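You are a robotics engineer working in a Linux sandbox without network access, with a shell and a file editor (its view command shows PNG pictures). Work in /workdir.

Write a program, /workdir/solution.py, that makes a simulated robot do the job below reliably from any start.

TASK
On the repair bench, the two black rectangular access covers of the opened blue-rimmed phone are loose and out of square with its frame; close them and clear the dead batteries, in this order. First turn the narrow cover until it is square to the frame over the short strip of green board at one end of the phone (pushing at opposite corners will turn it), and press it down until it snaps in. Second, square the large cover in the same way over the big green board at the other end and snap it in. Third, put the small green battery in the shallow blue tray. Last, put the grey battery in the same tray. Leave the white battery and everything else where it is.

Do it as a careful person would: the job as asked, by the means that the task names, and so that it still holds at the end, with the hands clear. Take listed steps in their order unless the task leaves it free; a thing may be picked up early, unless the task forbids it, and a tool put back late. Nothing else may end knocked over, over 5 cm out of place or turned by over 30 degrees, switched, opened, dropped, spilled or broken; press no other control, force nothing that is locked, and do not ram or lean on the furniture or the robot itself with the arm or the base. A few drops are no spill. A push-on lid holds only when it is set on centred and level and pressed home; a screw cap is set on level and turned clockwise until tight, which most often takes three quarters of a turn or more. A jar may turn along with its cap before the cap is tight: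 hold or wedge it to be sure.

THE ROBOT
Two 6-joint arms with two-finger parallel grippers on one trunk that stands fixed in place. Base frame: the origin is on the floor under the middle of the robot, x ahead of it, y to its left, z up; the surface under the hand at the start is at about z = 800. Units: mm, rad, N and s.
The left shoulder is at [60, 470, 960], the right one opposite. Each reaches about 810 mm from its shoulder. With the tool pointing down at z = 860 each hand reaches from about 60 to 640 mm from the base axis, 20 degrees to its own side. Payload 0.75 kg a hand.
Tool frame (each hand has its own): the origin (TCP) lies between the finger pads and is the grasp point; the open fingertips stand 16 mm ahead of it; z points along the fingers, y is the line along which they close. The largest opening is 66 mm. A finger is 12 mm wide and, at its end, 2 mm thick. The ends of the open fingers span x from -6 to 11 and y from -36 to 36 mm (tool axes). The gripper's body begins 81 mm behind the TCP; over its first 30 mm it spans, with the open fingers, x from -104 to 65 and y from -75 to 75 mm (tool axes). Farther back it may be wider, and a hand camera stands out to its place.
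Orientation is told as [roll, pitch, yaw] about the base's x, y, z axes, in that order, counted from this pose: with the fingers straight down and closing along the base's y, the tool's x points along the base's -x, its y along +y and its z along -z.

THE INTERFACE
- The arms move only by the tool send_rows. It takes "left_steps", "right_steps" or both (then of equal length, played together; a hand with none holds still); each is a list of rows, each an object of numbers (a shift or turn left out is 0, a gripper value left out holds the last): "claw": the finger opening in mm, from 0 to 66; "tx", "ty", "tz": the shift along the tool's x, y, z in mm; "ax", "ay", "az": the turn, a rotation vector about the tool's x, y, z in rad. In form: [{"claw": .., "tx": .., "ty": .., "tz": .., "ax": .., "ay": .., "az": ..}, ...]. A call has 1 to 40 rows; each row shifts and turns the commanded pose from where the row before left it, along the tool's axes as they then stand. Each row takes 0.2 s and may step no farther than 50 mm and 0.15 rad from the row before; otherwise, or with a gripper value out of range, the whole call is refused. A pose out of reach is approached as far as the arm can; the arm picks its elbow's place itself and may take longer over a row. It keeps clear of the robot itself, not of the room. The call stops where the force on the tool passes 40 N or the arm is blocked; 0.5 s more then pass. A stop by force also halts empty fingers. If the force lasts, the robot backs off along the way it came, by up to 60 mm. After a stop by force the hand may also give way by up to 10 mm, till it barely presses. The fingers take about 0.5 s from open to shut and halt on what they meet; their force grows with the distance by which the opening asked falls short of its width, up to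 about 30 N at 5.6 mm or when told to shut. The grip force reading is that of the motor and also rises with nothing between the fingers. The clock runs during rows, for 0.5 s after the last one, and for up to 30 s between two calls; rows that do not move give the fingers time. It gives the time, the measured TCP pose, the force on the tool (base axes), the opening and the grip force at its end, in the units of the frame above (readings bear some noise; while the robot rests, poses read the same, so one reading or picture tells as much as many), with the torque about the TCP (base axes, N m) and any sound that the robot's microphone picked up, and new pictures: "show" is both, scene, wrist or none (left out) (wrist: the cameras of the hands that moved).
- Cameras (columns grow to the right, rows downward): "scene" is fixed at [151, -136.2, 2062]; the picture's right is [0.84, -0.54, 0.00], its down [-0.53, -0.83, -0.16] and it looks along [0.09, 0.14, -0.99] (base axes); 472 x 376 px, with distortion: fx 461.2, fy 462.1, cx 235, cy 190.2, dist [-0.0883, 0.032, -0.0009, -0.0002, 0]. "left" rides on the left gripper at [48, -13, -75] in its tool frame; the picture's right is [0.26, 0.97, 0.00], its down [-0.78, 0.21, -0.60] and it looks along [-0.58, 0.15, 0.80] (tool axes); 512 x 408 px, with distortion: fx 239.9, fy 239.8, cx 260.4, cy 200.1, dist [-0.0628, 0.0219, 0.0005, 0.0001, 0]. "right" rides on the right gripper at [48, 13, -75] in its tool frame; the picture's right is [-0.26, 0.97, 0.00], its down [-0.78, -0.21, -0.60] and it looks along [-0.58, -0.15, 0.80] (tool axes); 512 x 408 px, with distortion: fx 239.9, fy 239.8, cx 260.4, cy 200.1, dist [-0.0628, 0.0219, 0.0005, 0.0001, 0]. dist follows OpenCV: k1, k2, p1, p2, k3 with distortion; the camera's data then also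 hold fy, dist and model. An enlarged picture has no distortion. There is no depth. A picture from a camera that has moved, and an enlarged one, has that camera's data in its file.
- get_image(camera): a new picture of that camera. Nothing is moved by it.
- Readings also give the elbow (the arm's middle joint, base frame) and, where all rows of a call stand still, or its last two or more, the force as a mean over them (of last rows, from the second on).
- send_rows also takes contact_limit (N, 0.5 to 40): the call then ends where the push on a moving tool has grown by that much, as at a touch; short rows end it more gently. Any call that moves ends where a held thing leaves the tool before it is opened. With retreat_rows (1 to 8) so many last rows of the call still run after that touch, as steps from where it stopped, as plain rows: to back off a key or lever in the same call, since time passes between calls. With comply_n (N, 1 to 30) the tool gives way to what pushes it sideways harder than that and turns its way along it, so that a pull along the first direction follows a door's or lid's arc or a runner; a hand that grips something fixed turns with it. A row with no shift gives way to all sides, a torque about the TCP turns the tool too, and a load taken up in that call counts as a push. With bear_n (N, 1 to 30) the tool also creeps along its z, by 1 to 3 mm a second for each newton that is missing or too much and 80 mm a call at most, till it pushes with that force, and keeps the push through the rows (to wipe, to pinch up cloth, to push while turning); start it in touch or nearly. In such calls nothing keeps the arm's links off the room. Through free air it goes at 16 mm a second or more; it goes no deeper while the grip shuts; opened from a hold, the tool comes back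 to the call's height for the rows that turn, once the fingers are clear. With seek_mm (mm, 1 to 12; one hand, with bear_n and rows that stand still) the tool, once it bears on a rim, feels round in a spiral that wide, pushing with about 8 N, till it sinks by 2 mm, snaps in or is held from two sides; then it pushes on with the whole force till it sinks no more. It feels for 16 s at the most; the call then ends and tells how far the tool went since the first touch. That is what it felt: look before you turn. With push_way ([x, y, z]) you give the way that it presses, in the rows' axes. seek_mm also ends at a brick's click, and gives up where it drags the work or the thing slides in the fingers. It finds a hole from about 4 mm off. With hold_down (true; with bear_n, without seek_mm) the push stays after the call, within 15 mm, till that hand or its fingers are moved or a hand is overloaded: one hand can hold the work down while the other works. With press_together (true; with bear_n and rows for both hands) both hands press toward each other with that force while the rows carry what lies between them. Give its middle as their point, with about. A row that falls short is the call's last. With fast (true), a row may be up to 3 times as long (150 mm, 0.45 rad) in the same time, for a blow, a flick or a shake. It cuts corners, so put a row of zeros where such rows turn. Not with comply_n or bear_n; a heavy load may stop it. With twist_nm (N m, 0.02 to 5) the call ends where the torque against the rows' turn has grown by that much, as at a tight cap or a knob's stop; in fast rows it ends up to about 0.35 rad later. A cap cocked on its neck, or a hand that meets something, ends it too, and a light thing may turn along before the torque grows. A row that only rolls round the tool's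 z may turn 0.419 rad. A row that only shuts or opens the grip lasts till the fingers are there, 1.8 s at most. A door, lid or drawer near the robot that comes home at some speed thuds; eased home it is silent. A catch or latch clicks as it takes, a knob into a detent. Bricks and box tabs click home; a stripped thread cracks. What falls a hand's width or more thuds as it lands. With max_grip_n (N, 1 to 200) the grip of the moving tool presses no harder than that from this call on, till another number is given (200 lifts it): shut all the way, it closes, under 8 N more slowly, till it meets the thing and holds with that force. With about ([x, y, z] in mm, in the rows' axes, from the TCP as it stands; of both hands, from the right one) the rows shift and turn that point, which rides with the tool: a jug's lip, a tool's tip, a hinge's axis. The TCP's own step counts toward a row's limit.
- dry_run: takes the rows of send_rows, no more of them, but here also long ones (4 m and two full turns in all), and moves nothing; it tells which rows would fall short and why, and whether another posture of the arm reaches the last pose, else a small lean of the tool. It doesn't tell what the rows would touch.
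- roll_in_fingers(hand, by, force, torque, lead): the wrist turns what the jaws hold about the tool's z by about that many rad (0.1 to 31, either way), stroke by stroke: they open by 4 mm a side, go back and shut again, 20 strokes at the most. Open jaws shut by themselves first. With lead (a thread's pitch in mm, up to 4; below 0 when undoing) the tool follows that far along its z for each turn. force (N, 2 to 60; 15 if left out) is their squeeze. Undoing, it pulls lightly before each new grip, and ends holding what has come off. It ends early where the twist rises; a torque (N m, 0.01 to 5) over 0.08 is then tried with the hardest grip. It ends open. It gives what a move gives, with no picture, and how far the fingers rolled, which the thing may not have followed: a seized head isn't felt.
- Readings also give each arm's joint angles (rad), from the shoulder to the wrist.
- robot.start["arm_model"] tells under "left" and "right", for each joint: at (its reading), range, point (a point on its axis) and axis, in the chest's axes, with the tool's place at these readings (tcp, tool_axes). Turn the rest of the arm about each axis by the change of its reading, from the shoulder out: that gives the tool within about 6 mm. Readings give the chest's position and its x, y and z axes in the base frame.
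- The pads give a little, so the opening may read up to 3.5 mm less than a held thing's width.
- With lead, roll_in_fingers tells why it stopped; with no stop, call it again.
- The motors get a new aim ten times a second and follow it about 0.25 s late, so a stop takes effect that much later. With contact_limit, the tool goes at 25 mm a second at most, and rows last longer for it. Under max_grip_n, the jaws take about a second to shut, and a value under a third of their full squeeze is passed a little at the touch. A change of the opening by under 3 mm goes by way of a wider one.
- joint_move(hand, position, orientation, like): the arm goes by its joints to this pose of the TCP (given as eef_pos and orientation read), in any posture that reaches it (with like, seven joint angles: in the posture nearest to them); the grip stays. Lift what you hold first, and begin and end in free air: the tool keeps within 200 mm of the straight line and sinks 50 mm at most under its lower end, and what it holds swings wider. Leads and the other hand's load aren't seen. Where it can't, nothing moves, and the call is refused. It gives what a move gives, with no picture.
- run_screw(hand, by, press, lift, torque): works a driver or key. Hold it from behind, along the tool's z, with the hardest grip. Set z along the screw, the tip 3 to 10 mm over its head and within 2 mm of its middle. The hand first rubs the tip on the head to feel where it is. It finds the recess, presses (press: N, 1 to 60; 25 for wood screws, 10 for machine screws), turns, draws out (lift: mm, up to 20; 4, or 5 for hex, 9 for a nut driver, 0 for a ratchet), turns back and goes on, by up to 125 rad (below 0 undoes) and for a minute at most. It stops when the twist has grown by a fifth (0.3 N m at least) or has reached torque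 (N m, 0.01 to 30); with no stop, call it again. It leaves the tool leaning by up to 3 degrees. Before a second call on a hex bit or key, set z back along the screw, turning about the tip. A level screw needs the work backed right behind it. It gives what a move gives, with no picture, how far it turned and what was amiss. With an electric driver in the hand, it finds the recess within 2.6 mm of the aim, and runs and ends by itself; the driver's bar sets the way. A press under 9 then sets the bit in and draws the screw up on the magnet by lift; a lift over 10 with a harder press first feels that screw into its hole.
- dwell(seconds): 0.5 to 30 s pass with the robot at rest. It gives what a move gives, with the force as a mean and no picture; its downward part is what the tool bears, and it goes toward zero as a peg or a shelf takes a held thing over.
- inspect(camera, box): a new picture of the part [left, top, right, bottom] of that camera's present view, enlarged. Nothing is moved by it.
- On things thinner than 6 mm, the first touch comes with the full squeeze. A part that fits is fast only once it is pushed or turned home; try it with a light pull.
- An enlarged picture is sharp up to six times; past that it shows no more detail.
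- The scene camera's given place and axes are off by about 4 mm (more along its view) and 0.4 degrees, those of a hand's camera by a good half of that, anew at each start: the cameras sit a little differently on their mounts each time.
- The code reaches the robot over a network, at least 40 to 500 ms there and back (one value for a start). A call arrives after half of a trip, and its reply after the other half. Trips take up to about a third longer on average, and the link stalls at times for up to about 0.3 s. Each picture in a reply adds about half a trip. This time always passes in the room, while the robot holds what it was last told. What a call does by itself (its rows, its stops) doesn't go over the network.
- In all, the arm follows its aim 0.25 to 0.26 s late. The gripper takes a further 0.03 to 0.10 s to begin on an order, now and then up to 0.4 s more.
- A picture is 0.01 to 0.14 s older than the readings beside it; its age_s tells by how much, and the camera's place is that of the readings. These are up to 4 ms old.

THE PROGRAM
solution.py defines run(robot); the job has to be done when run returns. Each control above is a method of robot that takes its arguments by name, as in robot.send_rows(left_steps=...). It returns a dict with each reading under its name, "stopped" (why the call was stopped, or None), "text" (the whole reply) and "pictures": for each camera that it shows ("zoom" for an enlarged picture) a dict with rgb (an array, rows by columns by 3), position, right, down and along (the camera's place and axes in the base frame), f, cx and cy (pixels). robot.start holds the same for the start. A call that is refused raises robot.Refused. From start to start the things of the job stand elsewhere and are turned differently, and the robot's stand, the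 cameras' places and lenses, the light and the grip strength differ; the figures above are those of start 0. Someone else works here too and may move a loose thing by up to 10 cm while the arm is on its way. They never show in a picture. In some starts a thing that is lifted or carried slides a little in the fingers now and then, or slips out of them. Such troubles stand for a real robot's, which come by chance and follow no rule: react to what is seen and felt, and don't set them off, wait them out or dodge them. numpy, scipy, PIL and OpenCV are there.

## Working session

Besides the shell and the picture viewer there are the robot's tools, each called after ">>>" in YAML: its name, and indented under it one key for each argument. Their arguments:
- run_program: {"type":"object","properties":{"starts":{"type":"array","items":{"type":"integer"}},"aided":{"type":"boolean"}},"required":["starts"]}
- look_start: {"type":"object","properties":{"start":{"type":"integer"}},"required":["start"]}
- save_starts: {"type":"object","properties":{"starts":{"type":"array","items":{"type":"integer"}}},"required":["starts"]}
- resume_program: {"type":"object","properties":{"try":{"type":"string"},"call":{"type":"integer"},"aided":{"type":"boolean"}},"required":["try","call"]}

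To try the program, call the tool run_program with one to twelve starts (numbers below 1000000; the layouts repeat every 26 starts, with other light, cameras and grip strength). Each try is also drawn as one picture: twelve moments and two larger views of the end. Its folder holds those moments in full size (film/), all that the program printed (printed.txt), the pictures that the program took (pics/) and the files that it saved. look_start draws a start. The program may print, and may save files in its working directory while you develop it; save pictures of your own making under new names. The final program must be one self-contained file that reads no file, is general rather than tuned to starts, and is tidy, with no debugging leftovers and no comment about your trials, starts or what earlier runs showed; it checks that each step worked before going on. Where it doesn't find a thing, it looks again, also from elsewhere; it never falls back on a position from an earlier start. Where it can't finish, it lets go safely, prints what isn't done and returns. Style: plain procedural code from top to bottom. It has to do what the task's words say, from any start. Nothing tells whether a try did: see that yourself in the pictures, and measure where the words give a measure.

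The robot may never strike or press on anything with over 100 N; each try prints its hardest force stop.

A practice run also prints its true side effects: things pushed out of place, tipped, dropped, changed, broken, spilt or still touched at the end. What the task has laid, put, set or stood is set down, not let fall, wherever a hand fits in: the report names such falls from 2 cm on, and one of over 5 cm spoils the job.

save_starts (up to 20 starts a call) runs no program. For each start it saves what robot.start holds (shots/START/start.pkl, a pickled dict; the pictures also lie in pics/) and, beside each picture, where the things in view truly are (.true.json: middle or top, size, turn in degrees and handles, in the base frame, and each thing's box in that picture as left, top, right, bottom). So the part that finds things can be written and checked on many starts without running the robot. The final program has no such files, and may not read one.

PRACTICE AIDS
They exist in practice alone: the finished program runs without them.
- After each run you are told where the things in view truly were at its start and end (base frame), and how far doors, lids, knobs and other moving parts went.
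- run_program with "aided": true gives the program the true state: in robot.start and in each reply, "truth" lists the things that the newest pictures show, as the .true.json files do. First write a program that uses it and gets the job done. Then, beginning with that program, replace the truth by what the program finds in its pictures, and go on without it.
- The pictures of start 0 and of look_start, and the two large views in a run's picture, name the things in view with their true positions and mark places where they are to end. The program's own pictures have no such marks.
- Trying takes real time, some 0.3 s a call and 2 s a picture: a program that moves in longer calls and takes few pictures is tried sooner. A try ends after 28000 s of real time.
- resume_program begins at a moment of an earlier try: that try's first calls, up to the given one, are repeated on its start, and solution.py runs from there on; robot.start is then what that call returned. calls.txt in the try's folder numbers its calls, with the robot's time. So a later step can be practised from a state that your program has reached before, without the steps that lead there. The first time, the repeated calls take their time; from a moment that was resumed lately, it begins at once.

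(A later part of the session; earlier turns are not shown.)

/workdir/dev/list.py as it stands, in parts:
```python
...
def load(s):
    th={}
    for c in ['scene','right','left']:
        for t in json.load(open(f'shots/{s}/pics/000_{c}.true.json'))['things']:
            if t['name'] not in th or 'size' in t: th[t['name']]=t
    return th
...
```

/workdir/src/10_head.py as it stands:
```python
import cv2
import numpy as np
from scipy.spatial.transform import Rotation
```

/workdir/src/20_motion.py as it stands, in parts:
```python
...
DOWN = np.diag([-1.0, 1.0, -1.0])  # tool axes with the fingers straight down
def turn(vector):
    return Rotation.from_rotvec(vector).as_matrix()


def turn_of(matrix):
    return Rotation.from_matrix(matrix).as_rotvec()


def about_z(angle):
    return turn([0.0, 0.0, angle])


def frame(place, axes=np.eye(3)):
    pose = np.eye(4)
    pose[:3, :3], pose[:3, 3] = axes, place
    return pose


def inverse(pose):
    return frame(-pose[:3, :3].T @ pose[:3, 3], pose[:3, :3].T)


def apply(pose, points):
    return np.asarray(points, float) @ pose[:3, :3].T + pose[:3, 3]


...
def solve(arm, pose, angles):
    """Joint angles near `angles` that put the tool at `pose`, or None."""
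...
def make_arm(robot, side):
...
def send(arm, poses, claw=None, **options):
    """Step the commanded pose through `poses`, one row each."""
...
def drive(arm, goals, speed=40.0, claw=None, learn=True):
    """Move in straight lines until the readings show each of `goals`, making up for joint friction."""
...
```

```bash
cd /workdir; cat > dev/u.py <<'E'
import sys,json,glob,pickle,os
sys.path.insert(0,'/workdir/dev')
import numpy as np, cv2
np.set_printoptions(suppress=True,linewidth=200,precision=2)
def loadpic(f):
    d=json.load(open(f[:-4]+'.json')); d={k:(np.array(v) if isinstance(v,list) else v) for k,v in d.items()}
    d['rgb']=cv2.imread(f)[:,:,::-1].copy(); return d
def src(*names):
    g={}
    for f in sorted(glob.glob('/workdir/src/*.py')):
        if not names or any(os.path.basename(f).startswith(n) for n in names): exec(compile(open(f).read(),f,'exec'),g)
    return g
def save(f,rgb): cv2.imwrite(f,np.ascontiguousarray(np.clip(rgb,0,255).astype(np.uint8)[:,:,::-1]))
def tile(ims,cols):
    h=max(i.shape[0] for i in ims); w=max(i.shape[1] for i in ims)
    W=np.zeros((h*((len(ims)+cols-1)//cols),w*min(cols,len(ims)),3),np.uint8)
    for k,i in enumerate(ims): W[h*(k//cols):h*(k//cols)+i.shape[0],w*(k%cols):w*(k%cols)+i.shape[1]]=i
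    return W
E
cat > src/30_camera.py <<'E'
# ---------------------------------------------------------------- pictures


def camera_pose(picture):
    axes = np.array([picture["right"], picture["down"], picture["along"]], float).T
    return frame(picture["position"], turn(turn_of(axes)))


def project(picture, points):
    """Pixels of points given in the camera's own frame."""
    ray = points[..., :2] / np.maximum(points[..., 2:], 1.0)
    x, y = ray[..., 0], ray[..., 1]
    if picture.get("dist") is not None:
        k1, k2, p1, p2, k3 = picture["dist"]
        r = np.minimum(x * x + y * y, 3.0)
        gain = 1 + r * (k1 + r * (k2 + r * k3))
        x, y = (x * gain + 2 * p1 * x * y + p2 * (r + 2 * x * x),
                y * gain + 2 * p2 * x * y + p1 * (r + 2 * y * y))
    return np.stack([picture["f"] * x + picture["cx"], picture.get("fy", picture["f"]) * y + picture["cy"]], -1)


def sample(image, pixels, border=cv2.BORDER_REPLICATE):
    pixels = np.clip(pixels, -1e4, 1e4).astype(np.float32)
    return cv2.remap(image, pixels[..., 0], pixels[..., 1], cv2.INTER_LINEAR, borderMode=border)


def plan_view(picture, seen, xs, ys, z, image=None):
    """The picture laid out on the plane z of the frame whose pose in the camera is `seen`."""
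    grid = np.stack(np.broadcast_arrays(xs[None, :], ys[:, None], z), -1)
    pixels = project(picture, apply(seen, grid))
    return sample(picture["rgb"] if image is None else image, pixels, cv2.BORDER_CONSTANT)


E
cat > dev/o1.py <<'E'
from u import *
globals().update(src())
fs=sorted(glob.glob('runs/009_start0/pics/*_right.png'))[1:10]
P=frame([371,-143,800],about_z(-np.pi/2))
ims=[plan_view(p,inverse(camera_pose(p))@P,np.arange(-60,70,1/3),np.arange(110,-95,-1/3),7) for p in map(loadpic,fs)]
fs=sorted(glob.glob('runs/009_start8/pics/*_right.png'))[1:2]
P=frame([362,-185,800],about_z(np.radians(127)))
ims+=[plan_view(p,inverse(camera_pose(p))@P,np.arange(-60,70,1/3),np.arange(110,-95,-1/3),7) for p in map(loadpic,fs)]
save('dev/m.png',tile(ims,5))
E
PYTHONPATH=dev python3 dev/o1.py
```

```text
Traceback (most recent call last):
  File "/workdir/dev/o1.py", line 1, in <module>
    from u import *
  File "/workdir/dev/u.py", line 3, in <module>
    import numpy as np, cv2
ModuleNotFoundError: No module named 'cv2'
```

View /workdir/dev/m.png

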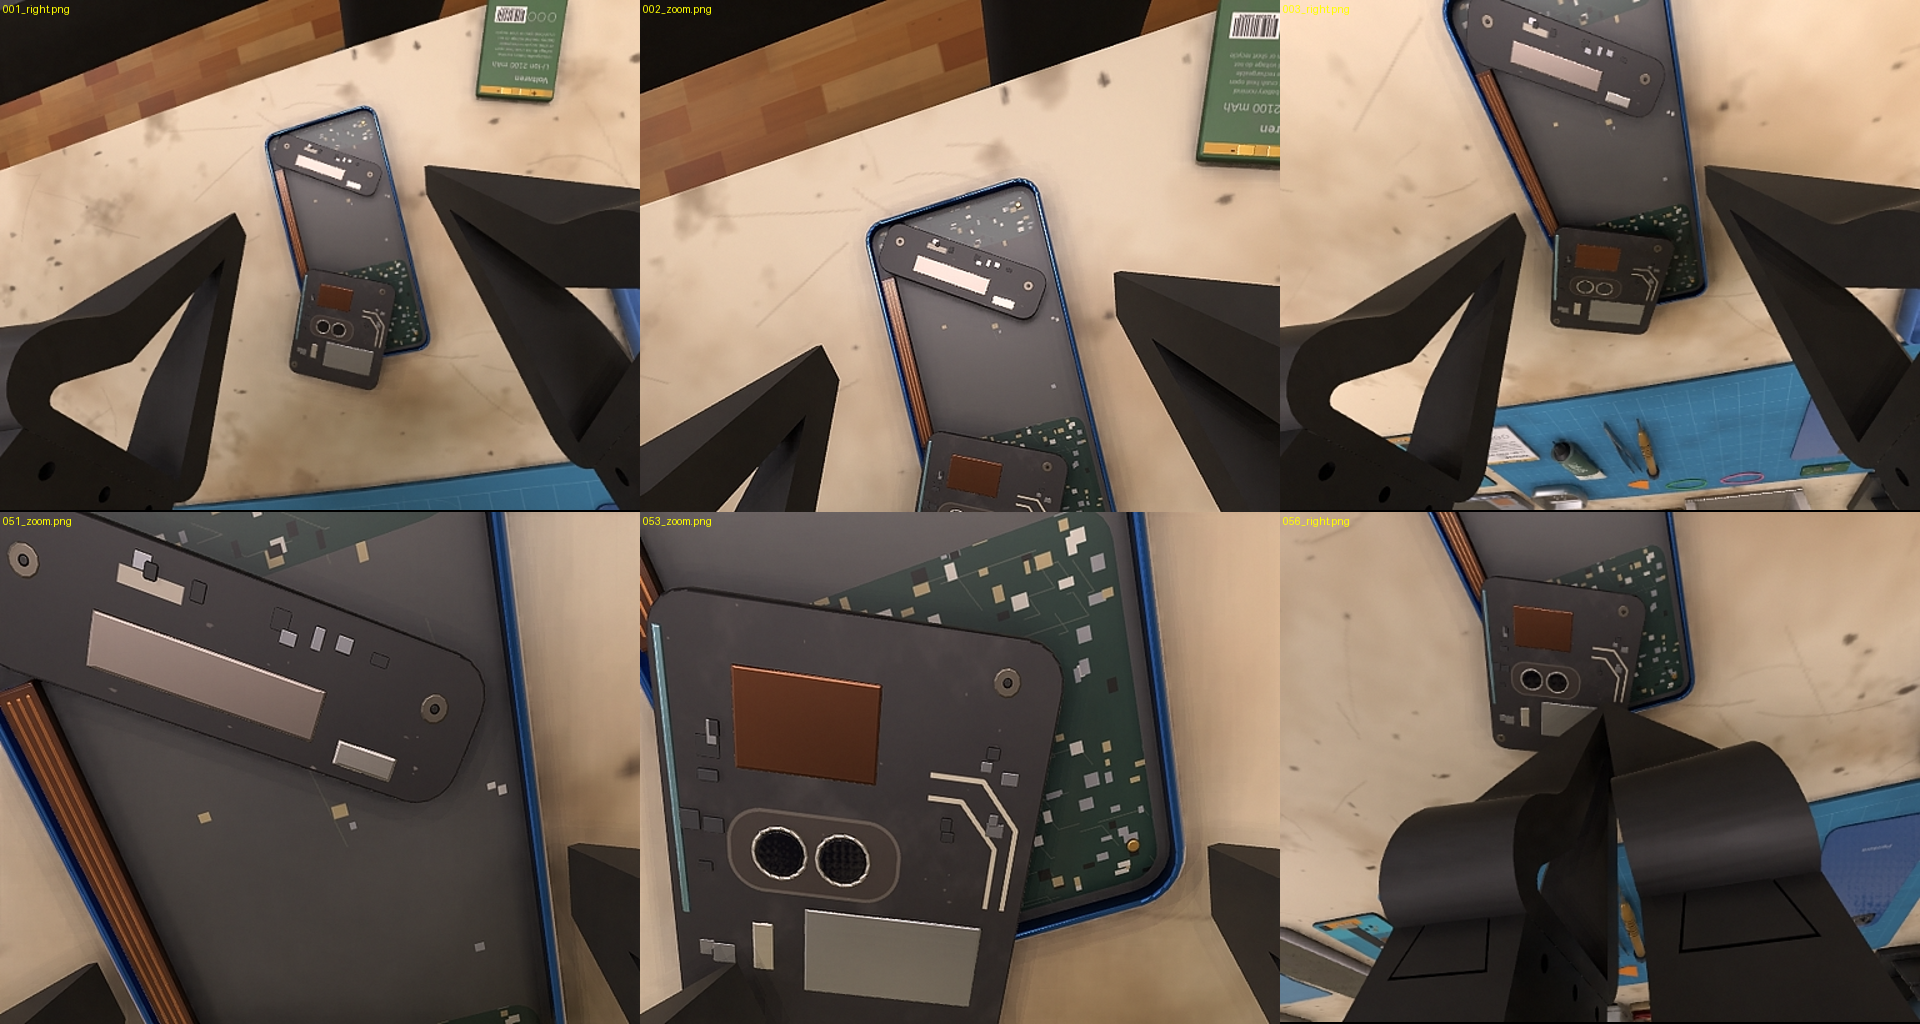

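```bash
cd /workdir; python3 dev/o1.py && echo ok
```

```text
ok
```

View /workdir/dev/m.png

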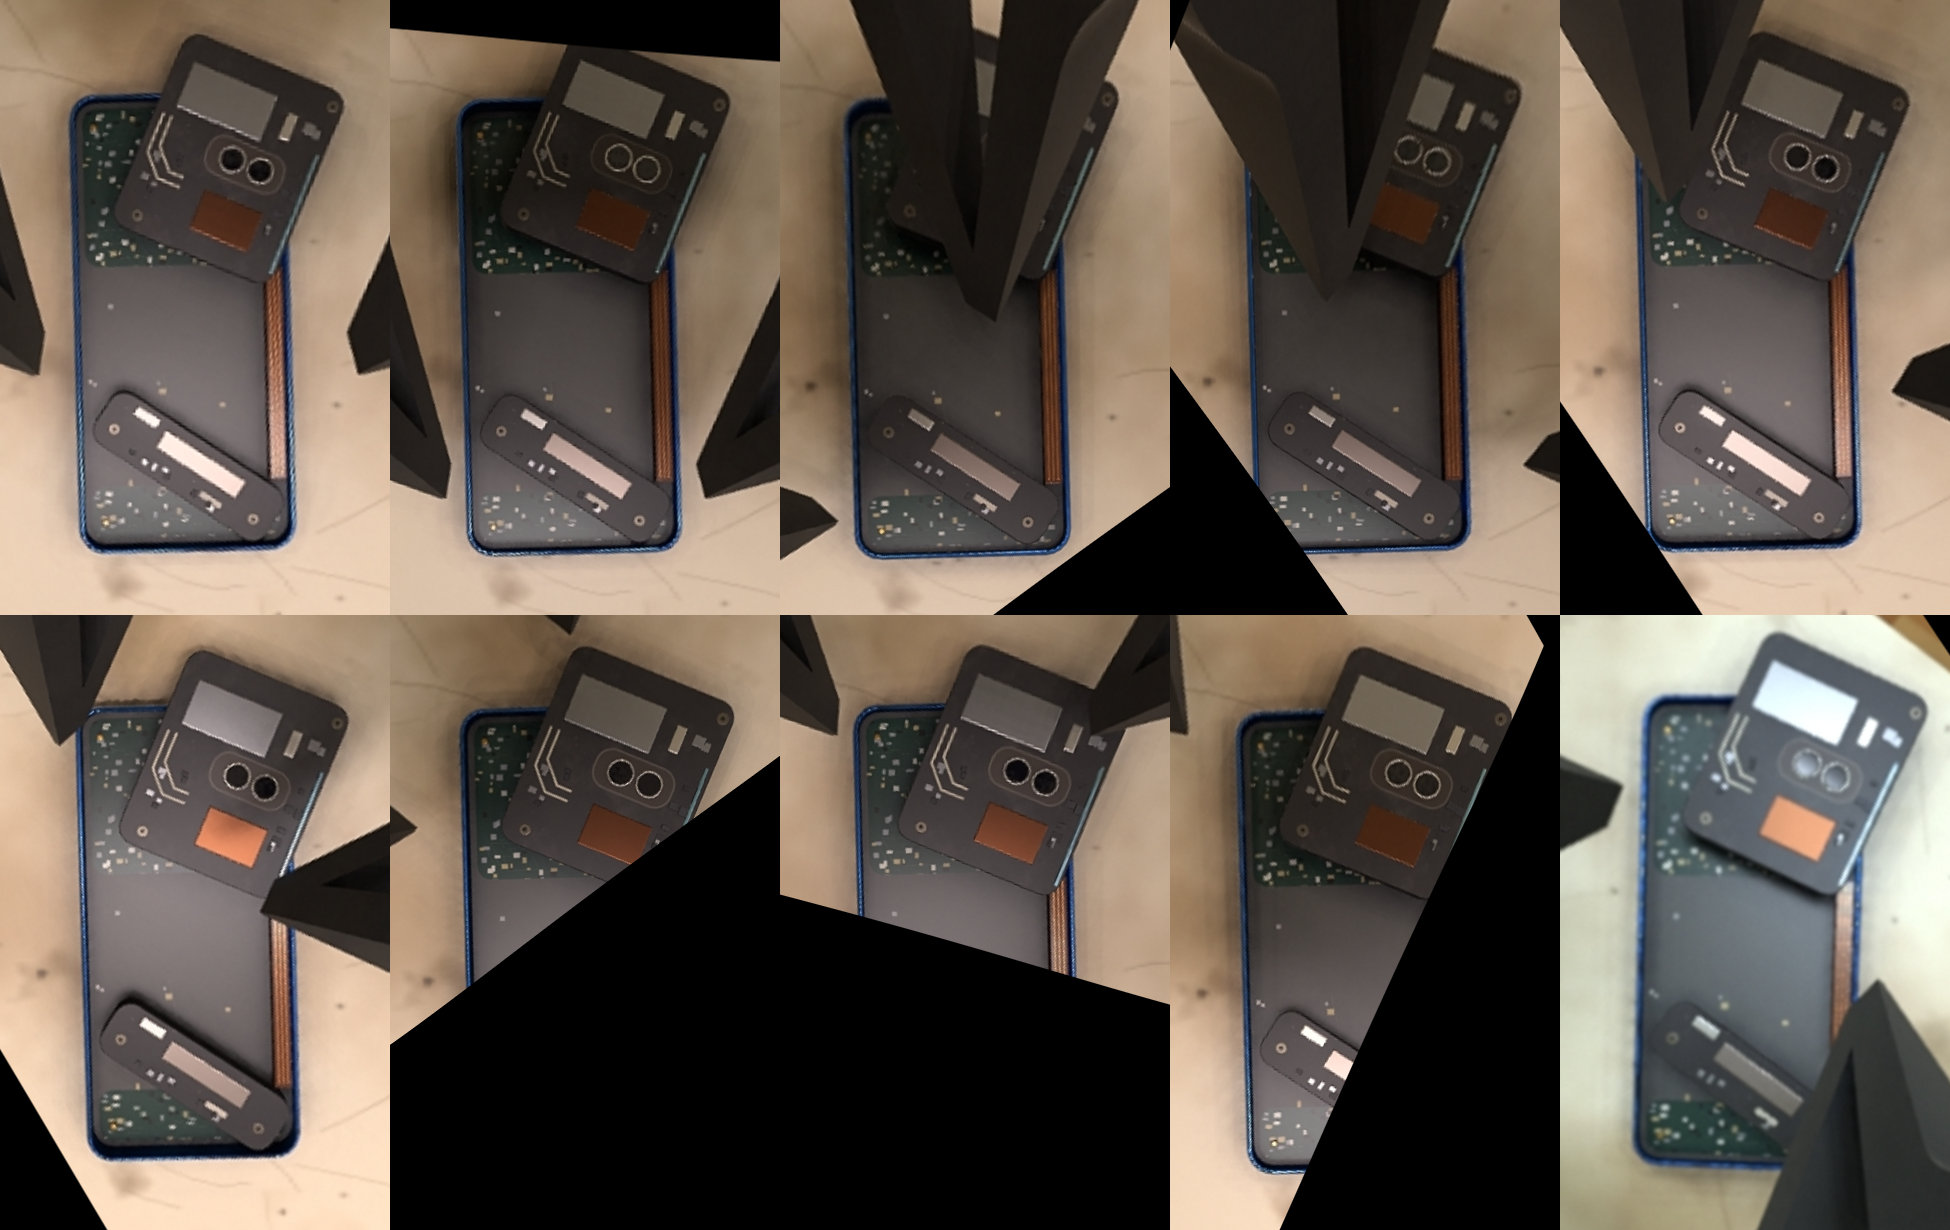

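```bash
cd /workdir; cat > dev/e7.py <<'E'
import pickle
def run(robot):
    R=make_arm(robot,'right'); L=make_arm(robot,'left')
    log=[]
    def snap(a,tag,box=None):
        r=robot.inspect(camera=a['side'],box=box) if box else robot.get_image(camera=a['side'])
        log.append(dict(tag=tag,side=a['side'],read=a['read'],width=a['width'],angles=a['angles'],pic=r['pictures']['zoom' if box else a['side']]))
    drive(R,[frame([400,-400,880],DOWN)],150); drive(L,[frame([400,400,880],DOWN)],150)
    for a in (R,L):
        for w in (66,45,25,8,0):
            send(a,[a['command']]*4,claw=w)
            if w in (45,25,0): snap(a,'finger')
            snap(a,'fingerz',[160,90,370,258])
    pickle.dump(log,open('log.pkl','wb'))
E
cat src/10_head.py src/20_motion.py dev/e7.py > solution.py
```

```text
(no output)
```

>>> run_program:
  starts: [1,3]
  aided: true

```text
start 1: the program ran to its end; ended at 36 s after 28 calls; force stops 0; side effects: none; picture: runs/010_start1/film.png
truly, at the start (base frame, mm): blue opened phone middle [460.0, -101.0, 804.0], turned 18.0 degrees; old green battery middle [345.0, 51.0, 802.0], turned -1.0 degrees; shallow blue tray middle [513.0, 109.0, 806.0], turned -94.0 degrees; worn grey battery middle [356.0, 205.0, 802.0], turned -135.0 degrees; board cover middle [458.0, -44.0, 809.0], turned 84.0 degrees; speaker cover middle [476.0, -147.0, 806.0], turned -16.0 degrees; long tweezers middle [689.0, -153.0, 807.0], turned -88.0 degrees; new white battery middle [650.0, -270.0, 806.0], turned -90.0 degrees; brass precision screwdriver middle [685.0, -129.0, 809.0], turned -94.0 degrees; full glue tube middle [698.0, -205.0, 812.0], turned -90.0 degrees; work board middle [715.0, -100.0, 802.0], turned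 -90.0 degrees
truly, at the end (base frame, mm): blue opened phone middle [460.0, -101.0, 804.0], turned 18.0 degrees; old green battery middle [345.0, 51.0, 802.0], turned -1.0 degrees; shallow blue tray middle [513.0, 109.0, 806.0], turned -94.0 degrees; worn grey battery middle [356.0, 205.0, 802.0], turned -135.0 degrees; red probe lead middle [548.0, 559.0, 802.0]; black probe lead middle [576.0, 560.0, 802.0]; speaker cover middle [476.0, -147.0, 806.0], turned -16.0 degrees; new white battery middle [650.0, -270.0, 806.0], turned -90.0 degrees; replacement display middle [690.0, -365.0, 801.0], turned -90.0 degrees; silver phone middle [690.0, -455.0, 804.0], turned -87.0 degrees; full glue tube middle [698.0, -205.0, 812.0], turned -90.0 degrees; board cover middle [458.0, -44.0, 809.0], turned 84.0 degrees; long tweezers middle [689.0, -153.0, 807.0], turned -88.0 degrees; red probe middle [790.0, 495.0, 805.0], turned 90.0 degrees; brass precision screwdriver middle [685.0, -129.0, 809.0], turned -94.0 degrees; iron cord middle [757.0, 203.0, 807.0]
truly, parts that move: tool drawer slides from 0 (shut) to 340 (open) mm: 0 at the start, 0 to 0 on the way, 0 at the end; display drawer slides from 0 (shut) to 340 (open) mm: 0 at the start, 0 to 0 on the way, 0 at the end; multimeter dial turns from 0 (shut) to 60 (open) degrees: 0 at the start, 0 to 0 on the way, 0 at the end

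start 3: the program ran to its end; ended at 26 s after 28 calls; force stops 0; side effects: none; picture: runs/010_start3/film.png
truly, at the start (base frame, mm): blue opened phone middle [416.0, -117.0, 804.0], turned 94.0 degrees; old green battery middle [304.0, -14.0, 802.0], turned 174.0 degrees; shallow blue tray middle [460.0, 50.0, 806.0], turned -174.0 degrees; worn grey battery middle [329.0, 256.0, 802.0], turned -41.0 degrees; board cover middle [361.0, -104.0, 809.0], turned 160.0 degrees; speaker cover middle [465.0, -113.0, 806.0], turned 59.0 degrees; board brush middle [620.0, 305.0, 807.0], turned -90.0 degrees; long tweezers middle [639.0, -153.0, 807.0], turned -88.0 degrees
truly, at the end (base frame, mm): blue opened phone middle [416.0, -117.0, 804.0], turned 94.0 degrees; old green battery middle [304.0, -14.0, 802.0], turned 174.0 degrees; shallow blue tray middle [460.0, 50.0, 806.0], turned -174.0 degrees; worn grey battery middle [329.0, 256.0, 802.0], turned -41.0 degrees; red probe lead middle [498.0, 559.0, 802.0]; black probe lead middle [526.0, 560.0, 802.0]; new white battery middle [600.0, -270.0, 806.0], turned -90.0 degrees; replacement display middle [640.0, -365.0, 801.0], turned -90.0 degrees; silver phone middle [640.0, -455.0, 804.0], turned -87.0 degrees; speaker cover middle [465.0, -113.0, 806.0], turned 59.0 degrees; board cover middle [361.0, -104.0, 809.0], turned 160.0 degrees; full glue tube middle [648.0, -205.0, 812.0], turned -90.0 degrees; long tweezers middle [639.0, -153.0, 807.0], turned -88.0 degrees; iron cord middle [707.0, 203.0, 807.0]; brass precision screwdriver middle [635.0, -129.0, 809.0], turned -94.0 degrees; screw dish middle [745.0, -260.0, 810.0], turned -90.0 degrees
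truly, parts that move: tool drawer slides from 0 (shut) to 340 (open) mm: 0 at the start, 0 to 0 on the way, 0 at the end
```

```bash
cd /workdir; cat > dev/f1.py <<'E'
from u import *
globals().update(src())
L=pickle.load(open('runs/010_start1/log.pkl','rb'))
print([(l['tag'],l['width']) for l in L])
ims=[255*(l['pic']['rgb']/255.)**0.6 for l in L]
save('dev/m.png',tile([ims[i] for i in (0,4,5,7,8,12,3,1)],4))
E
python3 dev/f1.py
```

```text
[('fingerz', 66.2), ('finger', 44.8), ('fingerz', 44.8), ('finger', 25.0), ('fingerz', 25.0), ('fingerz', 8.0), ('finger', 0.0), ('fingerz', 0.0), ('fingerz', 66.0), ('finger', 45.3), ('fingerz', 45.3), ('finger', 24.9), ('fingerz', 24.9), ('fingerz', 8.1), ('finger', 0.1), ('fingerz', 0.1)]
```

View /workdir/dev/m.png

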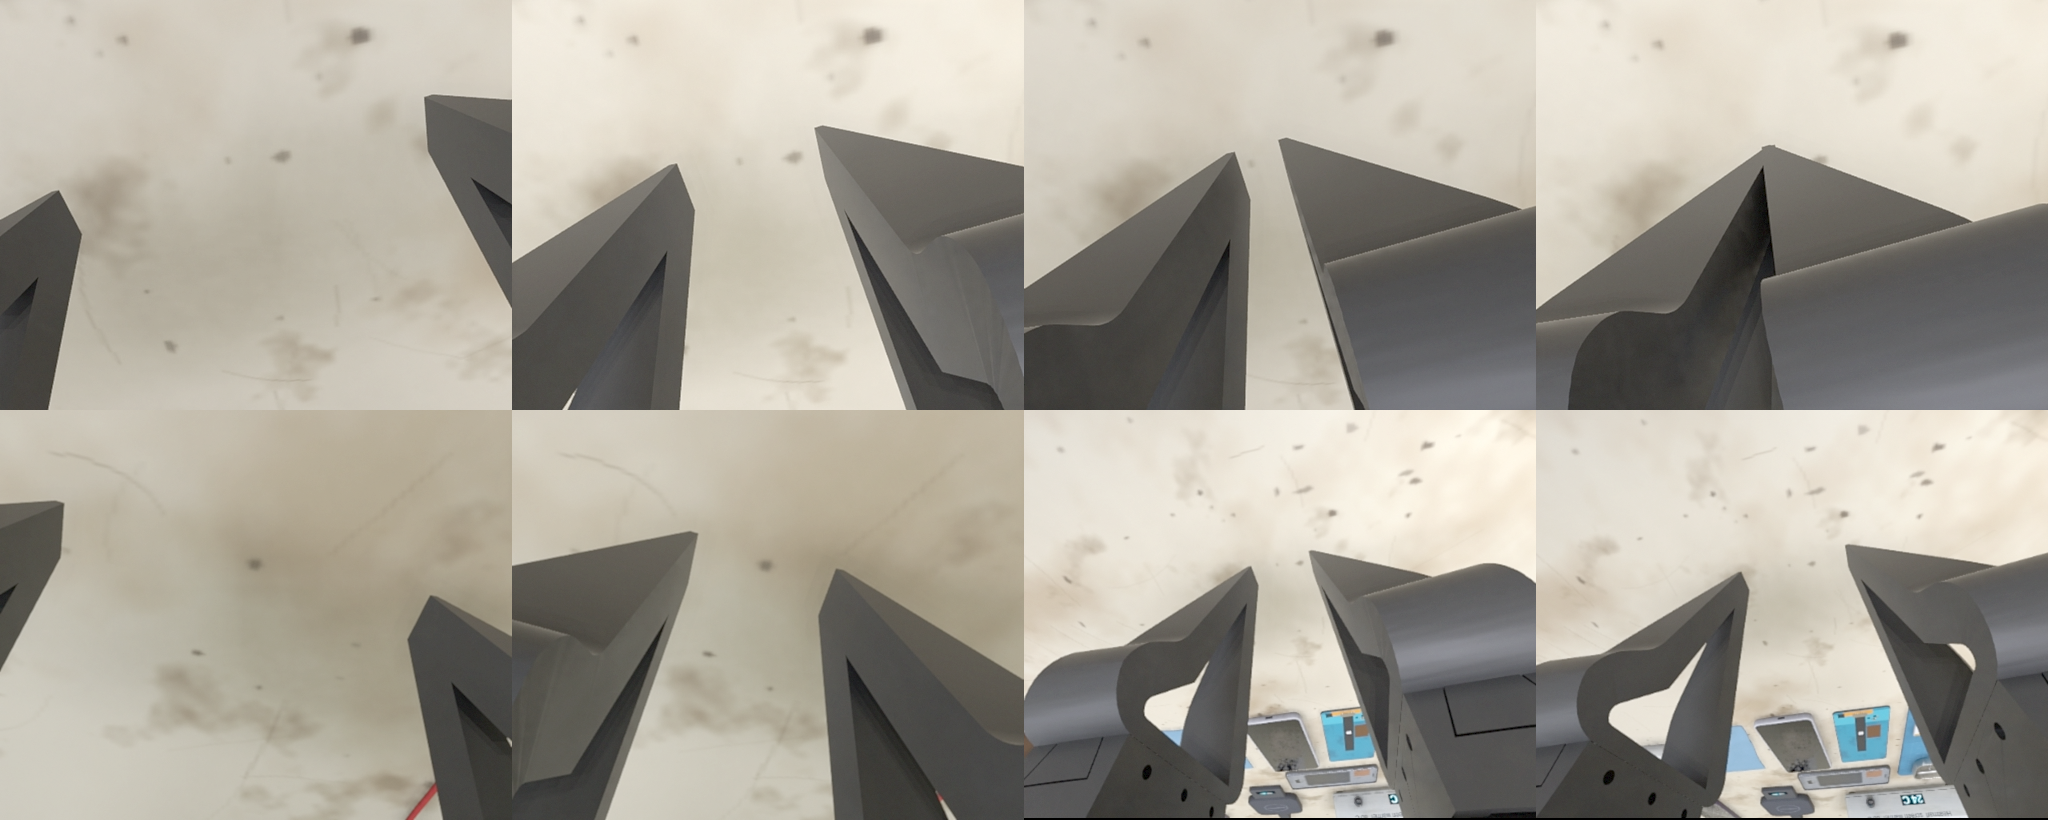

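```bash
cd /workdir; cat > dev/f2.py <<'E'
from u import *
from scipy.optimize import least_squares
globals().update(src())
L=pickle.load(open('runs/010_start1/log.pkl','rb'))
def tri(obs):
    def res(p):
        o=[]
        for i,s,uv in obs:
            l=L[i]; T=inverse(camera_pose(l['pic']))@l['read']
            o+=list(project(l['pic'],apply(T,[p[0],s*(l['width']/2)+p[1],p[2]]))-uv)
        return o
    r=least_squares(res,[0,0,10.]); return r.x,np.abs(r.fun).max()
print((inverse(L[0]['read'])@camera_pose(L[0]['pic'])).round(4).tolist())
print('R top',tri([(0,-1,(59,191)),(4,-1,(165,164)),(5,-1,(211,152)),(0,1,(425,97)),(4,1,(303,128)),(5,1,(255,140))]))
print('R low',tri([(0,-1,(81,235)),(4,-1,(182,210)),(5,-1,(226,201)),(0,1,(428,152))]))
print('L top',tri([(8,-1,(63,93)),(8,1,(431,186)),(12,-1,(185,123)),(12,1,(324,159))]))
print('L low',tri([(8,-1,(61,147)),(8,1,(408,229)),(12,1,(307,207))]))
def onplane(i,s,uv,dy=0):
    l=L[i]; T=inverse(camera_pose(l['pic']))@l['read']
    r=least_squares(lambda p:project(l['pic'],apply(T,[p[0],s*(l['width']/2+dy),p[1]]))-uv,[0,10.]); return r.x
print('back edge',onplane(0,-1,(48,408)),onplane(4,-1,(169,408)),onplane(0,1,(511,306)),onplane(1,-1,(187,385)))
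print('front edge',onplane(4,-1,(0,340)),onplane(5,-1,(90,320)),onplane(1,-1,(150,233)),onplane(1,-1,(95,245)),onplane(1,-1,(58,300)),onplane(1,-1,(75,335)))
E
python3 dev/f2.py
```

```text
[[-0.257, -0.7756, -0.5766, 47.8837], [0.9664, -0.2067, -0.1527, 11.8664], [-0.0007, -0.5964, 0.8027, -75.1629], [0.0, 0.0, 0.0, 1.0]]
R top (array([ 7.52, -0.7 , 17.7 ]), np.float64(2.2919827554725885))
R low (array([-2.61, -0.96, 17.81]), np.float64(2.719313613377608))
L top (array([ 8.13, -0.12, 17.71]), np.float64(1.3780616015863814))
L low (array([-2.1 ,  0.21, 18.33]), np.float64(1.2829016238378586))
back edge [ -8.96 -19.9 ] [ -6.27 -26.09] [ -7.8  -18.19] [-14.3  -56.93]
front edge [ 24.63 -44.76] [ 25.77 -47.03] [ 16.83 -35.56] [ 26.35 -47.88] [ 26.  -57.8] [ 20.65 -60.16]
```

```bash
cd /workdir; cat > src/35_edges.py <<'E'
# ---------------------------------------------------------------- edge models
# A model is a table of edge points: x, y, z, the direction from dark to bright (3 columns),
# and the height of the wall under the point (0 for a flat marking).


def outline(x, y, z, length, width, radius, wall=0.0, bright=False, pitch=1.5):
    """Edge points of a rounded rectangle; `bright` if it is lighter than what is around it."""
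    rows = []
    halves = np.array([length, width]) / 2
    for k in range(4):
        normal, along = about_z(k * np.pi / 2)[:2, 0], about_z(k * np.pi / 2)[:2, 1]
        out, span = halves[k % 2], halves[1 - k % 2] - radius
        count = int(2 * span / pitch)
        for s in ((np.arange(count) + 0.5) / max(count, 1) * 2 - 1) * span:
            rows.append(np.r_[normal * out + along * s, normal])
        count = int(radius * np.pi / 2 / pitch + 0.5)
        for a in (np.arange(count) + 0.5) / max(count, 1) * np.pi / 2:
            ray = normal * np.cos(a) + along * np.sin(a)
            rows.append(np.r_[normal * (out - radius) + along * span + ray * radius, ray])
    rows = np.array(rows)
    ones = np.ones((len(rows), 1))
    return np.hstack([rows[:, :2] + [x, y], z * ones, rows[:, 2:] * (-1 if bright else 1), 0 * ones, wall * ones])


def stroke(start, end, bright_side, pitch=1.5):
    """Edge points of a straight line."""
    start, end = np.array(start, float), np.array(end, float)
    count = int(np.linalg.norm(end - start) / pitch)
    way = (end - start) / np.linalg.norm(end - start)
    normal = np.array(bright_side, float) - way * (way @ bright_side)
    points = start + np.outer((np.arange(count) + 0.5) / count, end - start)
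    return np.hstack([points, np.tile(np.r_[normal / np.linalg.norm(normal), 0.0], (count, 1))])


def shade(picture):
    """The red channel, in which all things of the job stand out from the bench."""
    if "shade" not in picture:
        picture["shade"] = cv2.GaussianBlur(picture["rgb"][:, :, 0].astype(np.float32), (0, 0), 0.7)
    return picture["shade"]


def edge_points(picture, seen, model):
    """Points (camera frame), pixels and pixel normals of a model whose pose in the camera is `seen`."""
    points = model[:, :3].copy()
    facing = np.sum((inverse(seen)[:3, 3] - points) * model[:, 3:6], axis=1) > 0
    points[facing, 2] -= model[facing, 6]
    points = apply(seen, points)
    pixels = project(picture, points)
    along = np.cross([0.0, 0.0, 1.0], model[:, 3:6]) @ seen[:3, :3].T
    tangent = project(picture, points + 0.1 * along) - pixels
    normal = np.stack([-tangent[:, 1], tangent[:, 0]], 1)
    normal /= np.maximum(np.linalg.norm(normal, axis=1, keepdims=True), 1e-9)
    across = project(picture, points + 0.1 * model[:, 3:6] @ seen[:3, :3].T) - pixels
    return points, pixels, normal * np.sign(np.sum(normal * across, axis=1, keepdims=True))


def edge_offsets(picture, pixels, normals, reach):
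    """For each pixel, how far along its normal the nearest clear edge lies, and how clear it is (0 to 1)."""
    steps = np.arange(-np.ceil(reach) - 1.5, np.ceil(reach) + 1.6, 0.5)
    line = pixels[:, None] + steps[None, :, None] * normals[:, None]
    side = normals[:, None, ::-1] * [1, -1]
    profile = sum(sample(shade(picture), line + s * side) for s in (-1.2, 0.0, 1.2)) / 3
    slope = profile[:, 4:] - profile[:, :-4]
    steps = steps[2:-2]
    contrast = slope / (profile[:, 4:] + profile[:, :-4] + 40)
    peak = (slope[:, 1:-1] >= slope[:, :-2]) & (slope[:, 1:-1] > slope[:, 2:])
    score = peak * np.clip(contrast[:, 1:-1], 0, 0.25) * np.exp(-0.5 * (steps[1:-1] / reach) ** 2)
    row, best = np.arange(len(pixels)), score.argmax(axis=1) + 1
    before, top, after = (slope[row, best + k] for k in (-1, 0, 1))
    offset = steps[best] + 0.25 * np.clip((after - before) / np.maximum(2 * top - before - after, 1e-6), -1, 1)
    return offset, np.clip((contrast[row, best] - 0.025) / 0.06, 0, 1) * (score[row, best - 1] > 0)


def in_picture(picture, pixels, margin=3):
    height, width = picture["rgb"].shape[:2]
    return np.all((pixels > margin) & (pixels < [width - 1 - margin, height - 1 - margin]), axis=-1)


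E
cat > dev/ba.py <<'E'
from u import *
from scipy.optimize import least_squares
globals().update(src())
def nud(T,v): return T@frame(v[:3],turn(np.asarray(v[3:])/100))
def fit1(pic,seen,model,reaches=(12,8,5,3,2,2),sig=None):
    for reach in reaches:
        pts,px,n=edge_points(pic,seen,model); ok=in_picture(pic,px)
        off,w=edge_offsets(pic,px,n,reach); w=w*ok; tgt=px+off[:,None]*n; loc=apply(inverse(seen),pts)
        f=lambda v:np.r_[(w*np.sum((project(pic,apply(nud(seen,v),loc))-tgt)*n,1))[w>0],v/(sig if sig is not None else 10)]
        seen=nud(seen,least_squares(f,np.zeros(6),loss='cauchy',f_scale=reach/5).x)
    return seen,np.sqrt(np.median(off[w>0.5]**2)),(w>0.5).sum()
def draw(pic,items,k=2):
    im=cv2.resize(pic['rgb'],None,fx=k,fy=k,interpolation=cv2.INTER_CUBIC)
    for seen,model in items:
        for p in edge_points(pic,seen,model)[1]:
            q=np.round((p+0.5)*k-0.5).astype(int)
            if 0<=q[0]<im.shape[1]-1 and 0<=q[1]<im.shape[0]-1: im[q[1]:q[1]+2,q[0]:q[0]+2]=(0,255,0)
    return im
E
cat > dev/o2.py <<'E'
from ba import *
fs=sorted(glob.glob('runs/009_start0/pics/*_right.png'))[1:10]; zs=sorted(glob.glob('runs/009_start0/pics/*_zoom.png'))
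P=frame([371,-143,800],about_z(-np.pi/2))
M=outline(0,0,6.5,74,157,8,wall=5.5)
S=[]
for f in fs:
    p=loadpic(f); s0=inverse(camera_pose(p))@P
    s,e,n=fit1(p,s0,M,(16,12,8,5,3,2,2),sig=np.array([10,10,10,3,3,3.])); S.append(s)
    D=P@inverse(s)@inverse(camera_pose(p))
    print(f[-13:],round(e,2),n,(P@inverse(s))[:3,3]-p['position'],np.degrees(turn_of(D[:3,:3])))
pickle.dump(S,open('dev/S0.pkl','wb'))
k=10
N=frame([0.6,-48.8,0],about_z(np.radians(-34.5))); B=frame([16.3,54.4,0],about_z(np.radians(66)))
def grid(im,x0,y1):
    im=(255*(im/255.)**0.7).astype(np.uint8)
    for x in range(-35,40,5):
        for y in range(-35,40,5):
            cv2.drawMarker(im,(int((x-x0)*k),int((y1-y)*k)),(255,0,255) if x and y else (255,255,0),cv2.MARKER_CROSS,5)
    return im
a=grid(plan_view(loadpic(zs[1]),S[1]@N,np.arange(-40,40,1/k),np.arange(16,-16,-1/k),7.7),-40,16)
a2=grid(plan_view(loadpic(zs[2]),S[2]@N,np.arange(-40,40,1/k),np.arange(16,-16,-1/k),7.7),-40,16)
b=grid(plan_view(loadpic(zs[6]),S[6]@B,np.arange(-40,40,1/k),np.arange(32,-32,-1/k),10.7),-40,32)
save('dev/m.png',np.hstack([np.vstack([a,a2]),b]))
E
python3 dev/o2.py
```

```text
002_right.png 0.13 248 [ 1.67 -2.26  3.73] [ 0.95  1.13 -1.17]
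006_right.png 0.14 248 [-3.2   2.83  3.46] [-0.81 -0.39 -1.4 ]
010_right.png 0.11 236 [-3.51  6.14  2.47] [-2.27 -0.49 -1.4 ]
013_right.png 0.08 191 [-3.48  4.41  2.66] [-0.06 -0.22 -1.63]
017_right.png 0.1 208 [2.96 1.63 3.56] [ 0.33  1.65 -1.34]
020_right.png 0.14 227 [-0.03 -0.2   3.33] [ 0.46  0.67 -1.53]
024_right.png 0.1 92 [-6.49 -4.46  4.6 ] [ 1.56 -1.01 -1.72]
027_right.png 0.11 65 [  23.85   54.32 -103.6 ] [-55.7    0.05  -1.46]
031_right.png 0.07 139 [33.89 50.08  2.97] [-18.33  10.32  -0.58]
```

View /workdir/dev/m.png

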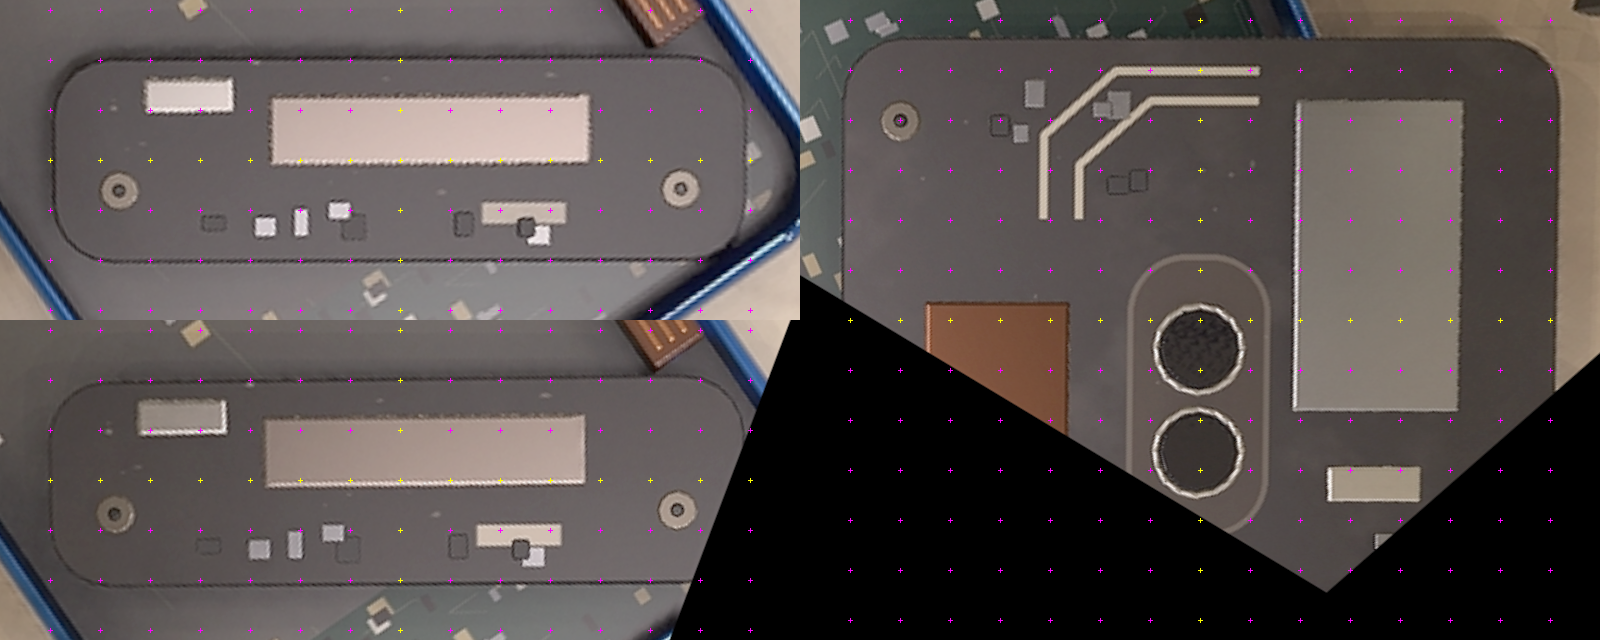

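```bash
cd /workdir; cat > dev/o3.py <<'E'
from ba import *
import scipy.sparse as sp
# name: owner, [x,y,z,l,w,r,wall], bright, free mask
F={
'phone':(0,[0,0,6.5,74,157,8,5.5],False,'..z..rw'),
'flex':(0,[30.5,-18,4.5,5.5,66,0,0],True,'x.zl...'),
'n_plate':(1,[3,3.1,3.7,32,6.8,0,0],True,'xyzlw..'),
'n_chip':(1,[-21,6.5,3.7,8.8,3.4,0,0],True,'xyzlw..'),
'n_eye1':(1,[-28,-3,3.7,3.8,3.8,1.9,0],True,'.......'),
'n_eye2':(1,[28,-3,3.7,3.8,3.8,1.9,0],True,'x......'),
'n_label':(1,[12.4,-5.3,3.7,8.5,2.2,0,0],True,'xyzlw..'),
'b_out':(2,[0,0,3.2,69,58,6,3],False,'..zlwr.'),
'b_plate':(2,[17.7,6.5,3.7,16.5,31,0,0],True,'xyzlw..'),
'b_copper':(2,[-19.5,-8,3.7,14.3,20,0,0],True,'xyzlw..'),
'b_chip':(2,[17.5,-16.3,3.7,9,3.4,0,0],True,'xyzlw..'),
'b_ring1':(2,[0,-3,3.7,9,9,4.5,0],True,'xyz....'),
'b_ring2':(2,[0,-13,3.7,9,9,4.5,0],True,'xyz....'),
'b_eye1':(2,[-29.5,20,3.2,3.8,3.8,1.9,0],True,'xyz....'),
'b_eye2':(2,[29.5,-24,3.2,3.8,3.8,1.9,0],True,'xyz....'),
}
def pts_of(name,v):
    v0=F[name][1]; m=outline(0,0,0,v0[3],v0[4],v0[5],0,False,1.5 if name not in('phone',) else 3)
    if name=='flex': m=m[np.abs(m[:,3])>0.5]
    corner=(np.abs(m[:,3]*m[:,4])>1e-6)[:,None]; sg=np.sign(m[:,:2]); n=m[:,3:5].copy()
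    straight=np.abs(n)>0.5
    m[:,:2]+=np.where(corner,sg*(np.array(v[3:5])-v0[3:5])/2+(n-sg)*(v[5]-v0[5]),straight*sg*(np.array(v[3:5])-v0[3:5])/2)
    m[:,:3]+=v[:3]; m[:,6]=v[6]
    if F[name][2]: m[:,3:5]*=-1
    return m
G={k:np.array(f[1],float) for k,f in F.items()}
C=[np.zeros(3),np.array([0.6,-48.8,-34.5]),np.array([16.3,54.4,66.])]
def cpose(c,i): return frame([c[0],c[1],[0,4,7][i]],about_z(np.radians(c[2])))
V=[]
for run,P in (('009_start0',frame([371,-143,800],about_z(-np.pi/2))),('009_start8',frame([362,-185,800],about_z(np.radians(127))))):
    fs=sorted(glob.glob(f'runs/{run}/pics/*_right.png'))[1:10]; zs=sorted(glob.glob(f'runs/{run}/pics/*_zoom.png'))
    for f,z in zip(fs,zs):
        p=loadpic(f); s0=inverse(camera_pose(p))@P
        M=[]
        for k in F:
            if 'eye' in k or 'label' in k or 'chip' in k: continue
            m=pts_of(k,G[k]); T=cpose(C[F[k][0]],F[k][0]); m[:,:3]=apply(T,m[:,:3]); m[:,3:6]=m[:,3:6]@T[:3,:3].T; M.append(m)
        M=np.vstack(M); best=None
        for dx in (-6,0,6):
          for dy in (-6,0,6):
            s,e,n=fit1(p,s0@frame([dx,dy,0]),M,(10,6,4,3),sig=np.array([3,3,3,1,1,1.]))
            _,px,nn=edge_points(p,s,M); off,w=edge_offsets(p,px,nn,3); sc=(w*in_picture(p,px)*(np.abs(off)<1)).sum()
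            if best is None or sc>best[0]: best=(sc,s)
        V.append(dict(pics=[p,loadpic(z)],seen=best[1],P=P,name=run[-1]+f[-13:-10]))
free=[(k,i) for k in F for i in range(7) if F[k][3][i]!='.']
for reach in (4,3,2,2):
    obs=[]
    for vi,v in enumerate(V):
        for pi,p in enumerate(v['pics']):
            for k in F:
                s=v['seen']@cpose(C[F[k][0]],F[k][0]); _,px,n=edge_points(p,s,pts_of(k,G[k]))
                off,w=edge_offsets(p,px,n,reach*(1+pi)); w=w*in_picture(p,px)*(np.abs(off)<reach*(1+pi))
                if (w>0).sum()>2: obs.append((vi,p,k,px+off[:,None]*n,n,w))
    def unpack(x):
        g={k:G[k].copy() for k in G}
        for j,(k,i) in enumerate(free): g[k][i]+=x[j]
        a=len(free); return g,[C[0],C[1]+x[a:a+3],C[2]+x[a+3:a+6]],[nud(v['seen'],x[a+6+6*i:a+12+6*i]) for i,v in enumerate(V)]
    def res(x):
        g,c,S=unpack(x); ms={k:pts_of(k,g[k]) for k in g}; cp=[cpose(c[i],i) for i in range(3)]
        return np.concatenate([(w*np.sum((edge_points(p,S[vi]@cp[F[k][0]],ms[k])[1]-t)*n,1))[w>0] for vi,p,k,t,n,w in obs]+[x*0.05])
    N=len(free)+6+6*len(V); x=np.zeros(N); r0=res(x)
    J=np.zeros((len(r0),N)); rv=np.concatenate([np.full((w>0).sum(),vi) for vi,p,k,t,n,w in obs]+[np.full(N,-1)])
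    a=len(free)+6
    for j in range(a): d=np.zeros(N); d[j]=1e-3; J[:,j]=(res(d)-r0)/1e-3
    for j in range(6):
        d=np.zeros(N); d[a+j::6]=1e-3; col=(res(d)-r0)/1e-3
        for vi in range(len(V)): J[rv==vi,a+6*vi+j]=col[rv==vi]; J[len(r0)-N+a+6*vi+j,a+6*vi+j]=0.05
    J[np.abs(J)>200]=0
    for _ in range(8):
        r=r0+J@x; W=1/(1+(r/(0.15*reach))**2); x=-np.linalg.solve(J.T@(J*W[:,None]),J.T@(W*r0))
    G,C,S=unpack(x)
    for v,s in zip(V,S): v['seen']=s
    print('med',np.median(np.abs(res(x*0)))) 
for k in G: print(k,G[k])
print(C)
for v in V:
    p=v['pics'][0]; D=v['P']@inverse(v['seen'])@inverse(camera_pose(p)); tcp=apply(camera_pose(p),[0,-3,104.])
    print(v['name'],apply(D,tcp)-tcp,np.degrees(turn_of(D[:3,:3])))
pickle.dump((G,C,V),open('dev/ba.pkl','wb'))
k=10
def grid(im,x0,y1):
    im=(255*(im/255.)**0.7).astype(np.uint8)
    for x in range(-35,40,5):
        for y in range(-35,40,5):
            cv2.drawMarker(im,(int((x-x0)*k),int((y1-y)*k)),(255,0,255) if x and y else (255,255,0),cv2.MARKER_CROSS,5)
    return im
a=[grid(plan_view(V[i]['pics'][1],V[i]['seen']@cpose(C[1],1),np.arange(-40,40,1/k),np.arange(16,-16,-1/k),3.3),-40,16) for i in (1,2)]
b=grid(plan_view(V[5]['pics'][1],V[5]['seen']@cpose(C[2],2),np.arange(-40,40,1/k),np.arange(32,-32,-1/k),3.3),-40,32)
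save('dev/m.png',np.hstack([np.vstack(a),b]))
E
time python3 dev/o3.py
```

```text
med 0.3044348397060445
med 0.283265403727916
med 0.26478757319146917
med 0.2621927183543796
phone [  0.     0.     5.94  74.   157.     8.93   5.5 ]
flex [ 31.76 -18.     5.64   5.46  66.     0.     0.  ]
n_plate [ 3.02  2.97  3.9  31.72  6.63  0.    0.  ]
n_chip [-20.97   6.52   4.05   8.89   3.24   0.     0.  ]
n_eye1 [-28.   -3.    3.7   3.8   3.8   1.9   0. ]
n_eye2 [28.11 -3.    3.7   3.8   3.8   1.9   0.  ]
n_label [12.44 -5.29  3.77  8.4   2.06  0.    0.  ]
b_out [ 0.    0.    3.   69.77 58.38  6.28  3.  ]
b_plate [17.07  7.86  3.82 15.85 29.93  0.    0.  ]
b_copper [-19.69  -7.26   3.82  13.51  20.5    0.     0.  ]
b_chip [ 17.07 -14.26   3.78   8.9    3.41   0.     0.  ]
b_ring1 [-0.18 -1.17  4.39  9.    9.    4.5   0.  ]
b_ring2 [ -0.19 -11.21   4.39   9.     9.     4.5    0.  ]
b_eye1 [-29.18  20.85   3.82   3.8    3.8    1.9    0.  ]
b_eye2 [ 29.18 -25.31   3.29   3.8    3.8    1.9    0.  ]
[array([0., 0., 0.]), array([  0.72, -48.74, -34.43]), array([16.43, 54.54, 65.95])]
0002 [-2.14  0.87  3.31] [-0.14  0.24 -1.4 ]
0006 [-2.42  0.65  3.51] [ 0.25  0.25 -1.5 ]
0010 [-1.79 -1.18  2.46] [ 0.91  0.19 -1.56]
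0013 [-4.15  2.8   1.92] [ 0.68  0.31 -1.68]
0017 [-3.16  2.24  2.84] [ 0.2   0.29 -1.56]
0020 [-1.81  1.39  3.73] [ 0.1   0.35 -1.5 ]
0024 [-1.52 -2.05  2.16] [ 0.84  0.42 -1.46]
0027 [-3.36  0.18  2.18] [ 0.24  0.26 -1.53]
0031 [ 0.23 -1.33  1.96] [ 0.6   0.33 -1.5 ]
8002 [ 2.48  1.73 -0.72] [-0.95 -1.91  1.69]
8006 [ 1.87  2.15 -1.23] [-1.05 -2.14  1.52]
8009 [0.3  3.64 2.2 ] [-0.71 -1.94  2.23]
8013 [1.53 3.39 3.2 ] [-1.29 -2.    2.28]
8016 [1.62 0.26 1.34] [-1.29 -2.01  1.97]
8020 [ 0.8  -2.84 -1.04] [-1.79 -1.19  2.06]
8024 [-1.07  2.38  3.7 ] [-0.34 -1.93  2.58]
8027 [1.92 1.39 2.49] [-0.56 -1.66  2.29]
8031 [-3.06  3.03  2.47] [-0.87 -3.31  2.21]
real	1m56.099s
user	1m56.650s
sys	0m0.635s
```

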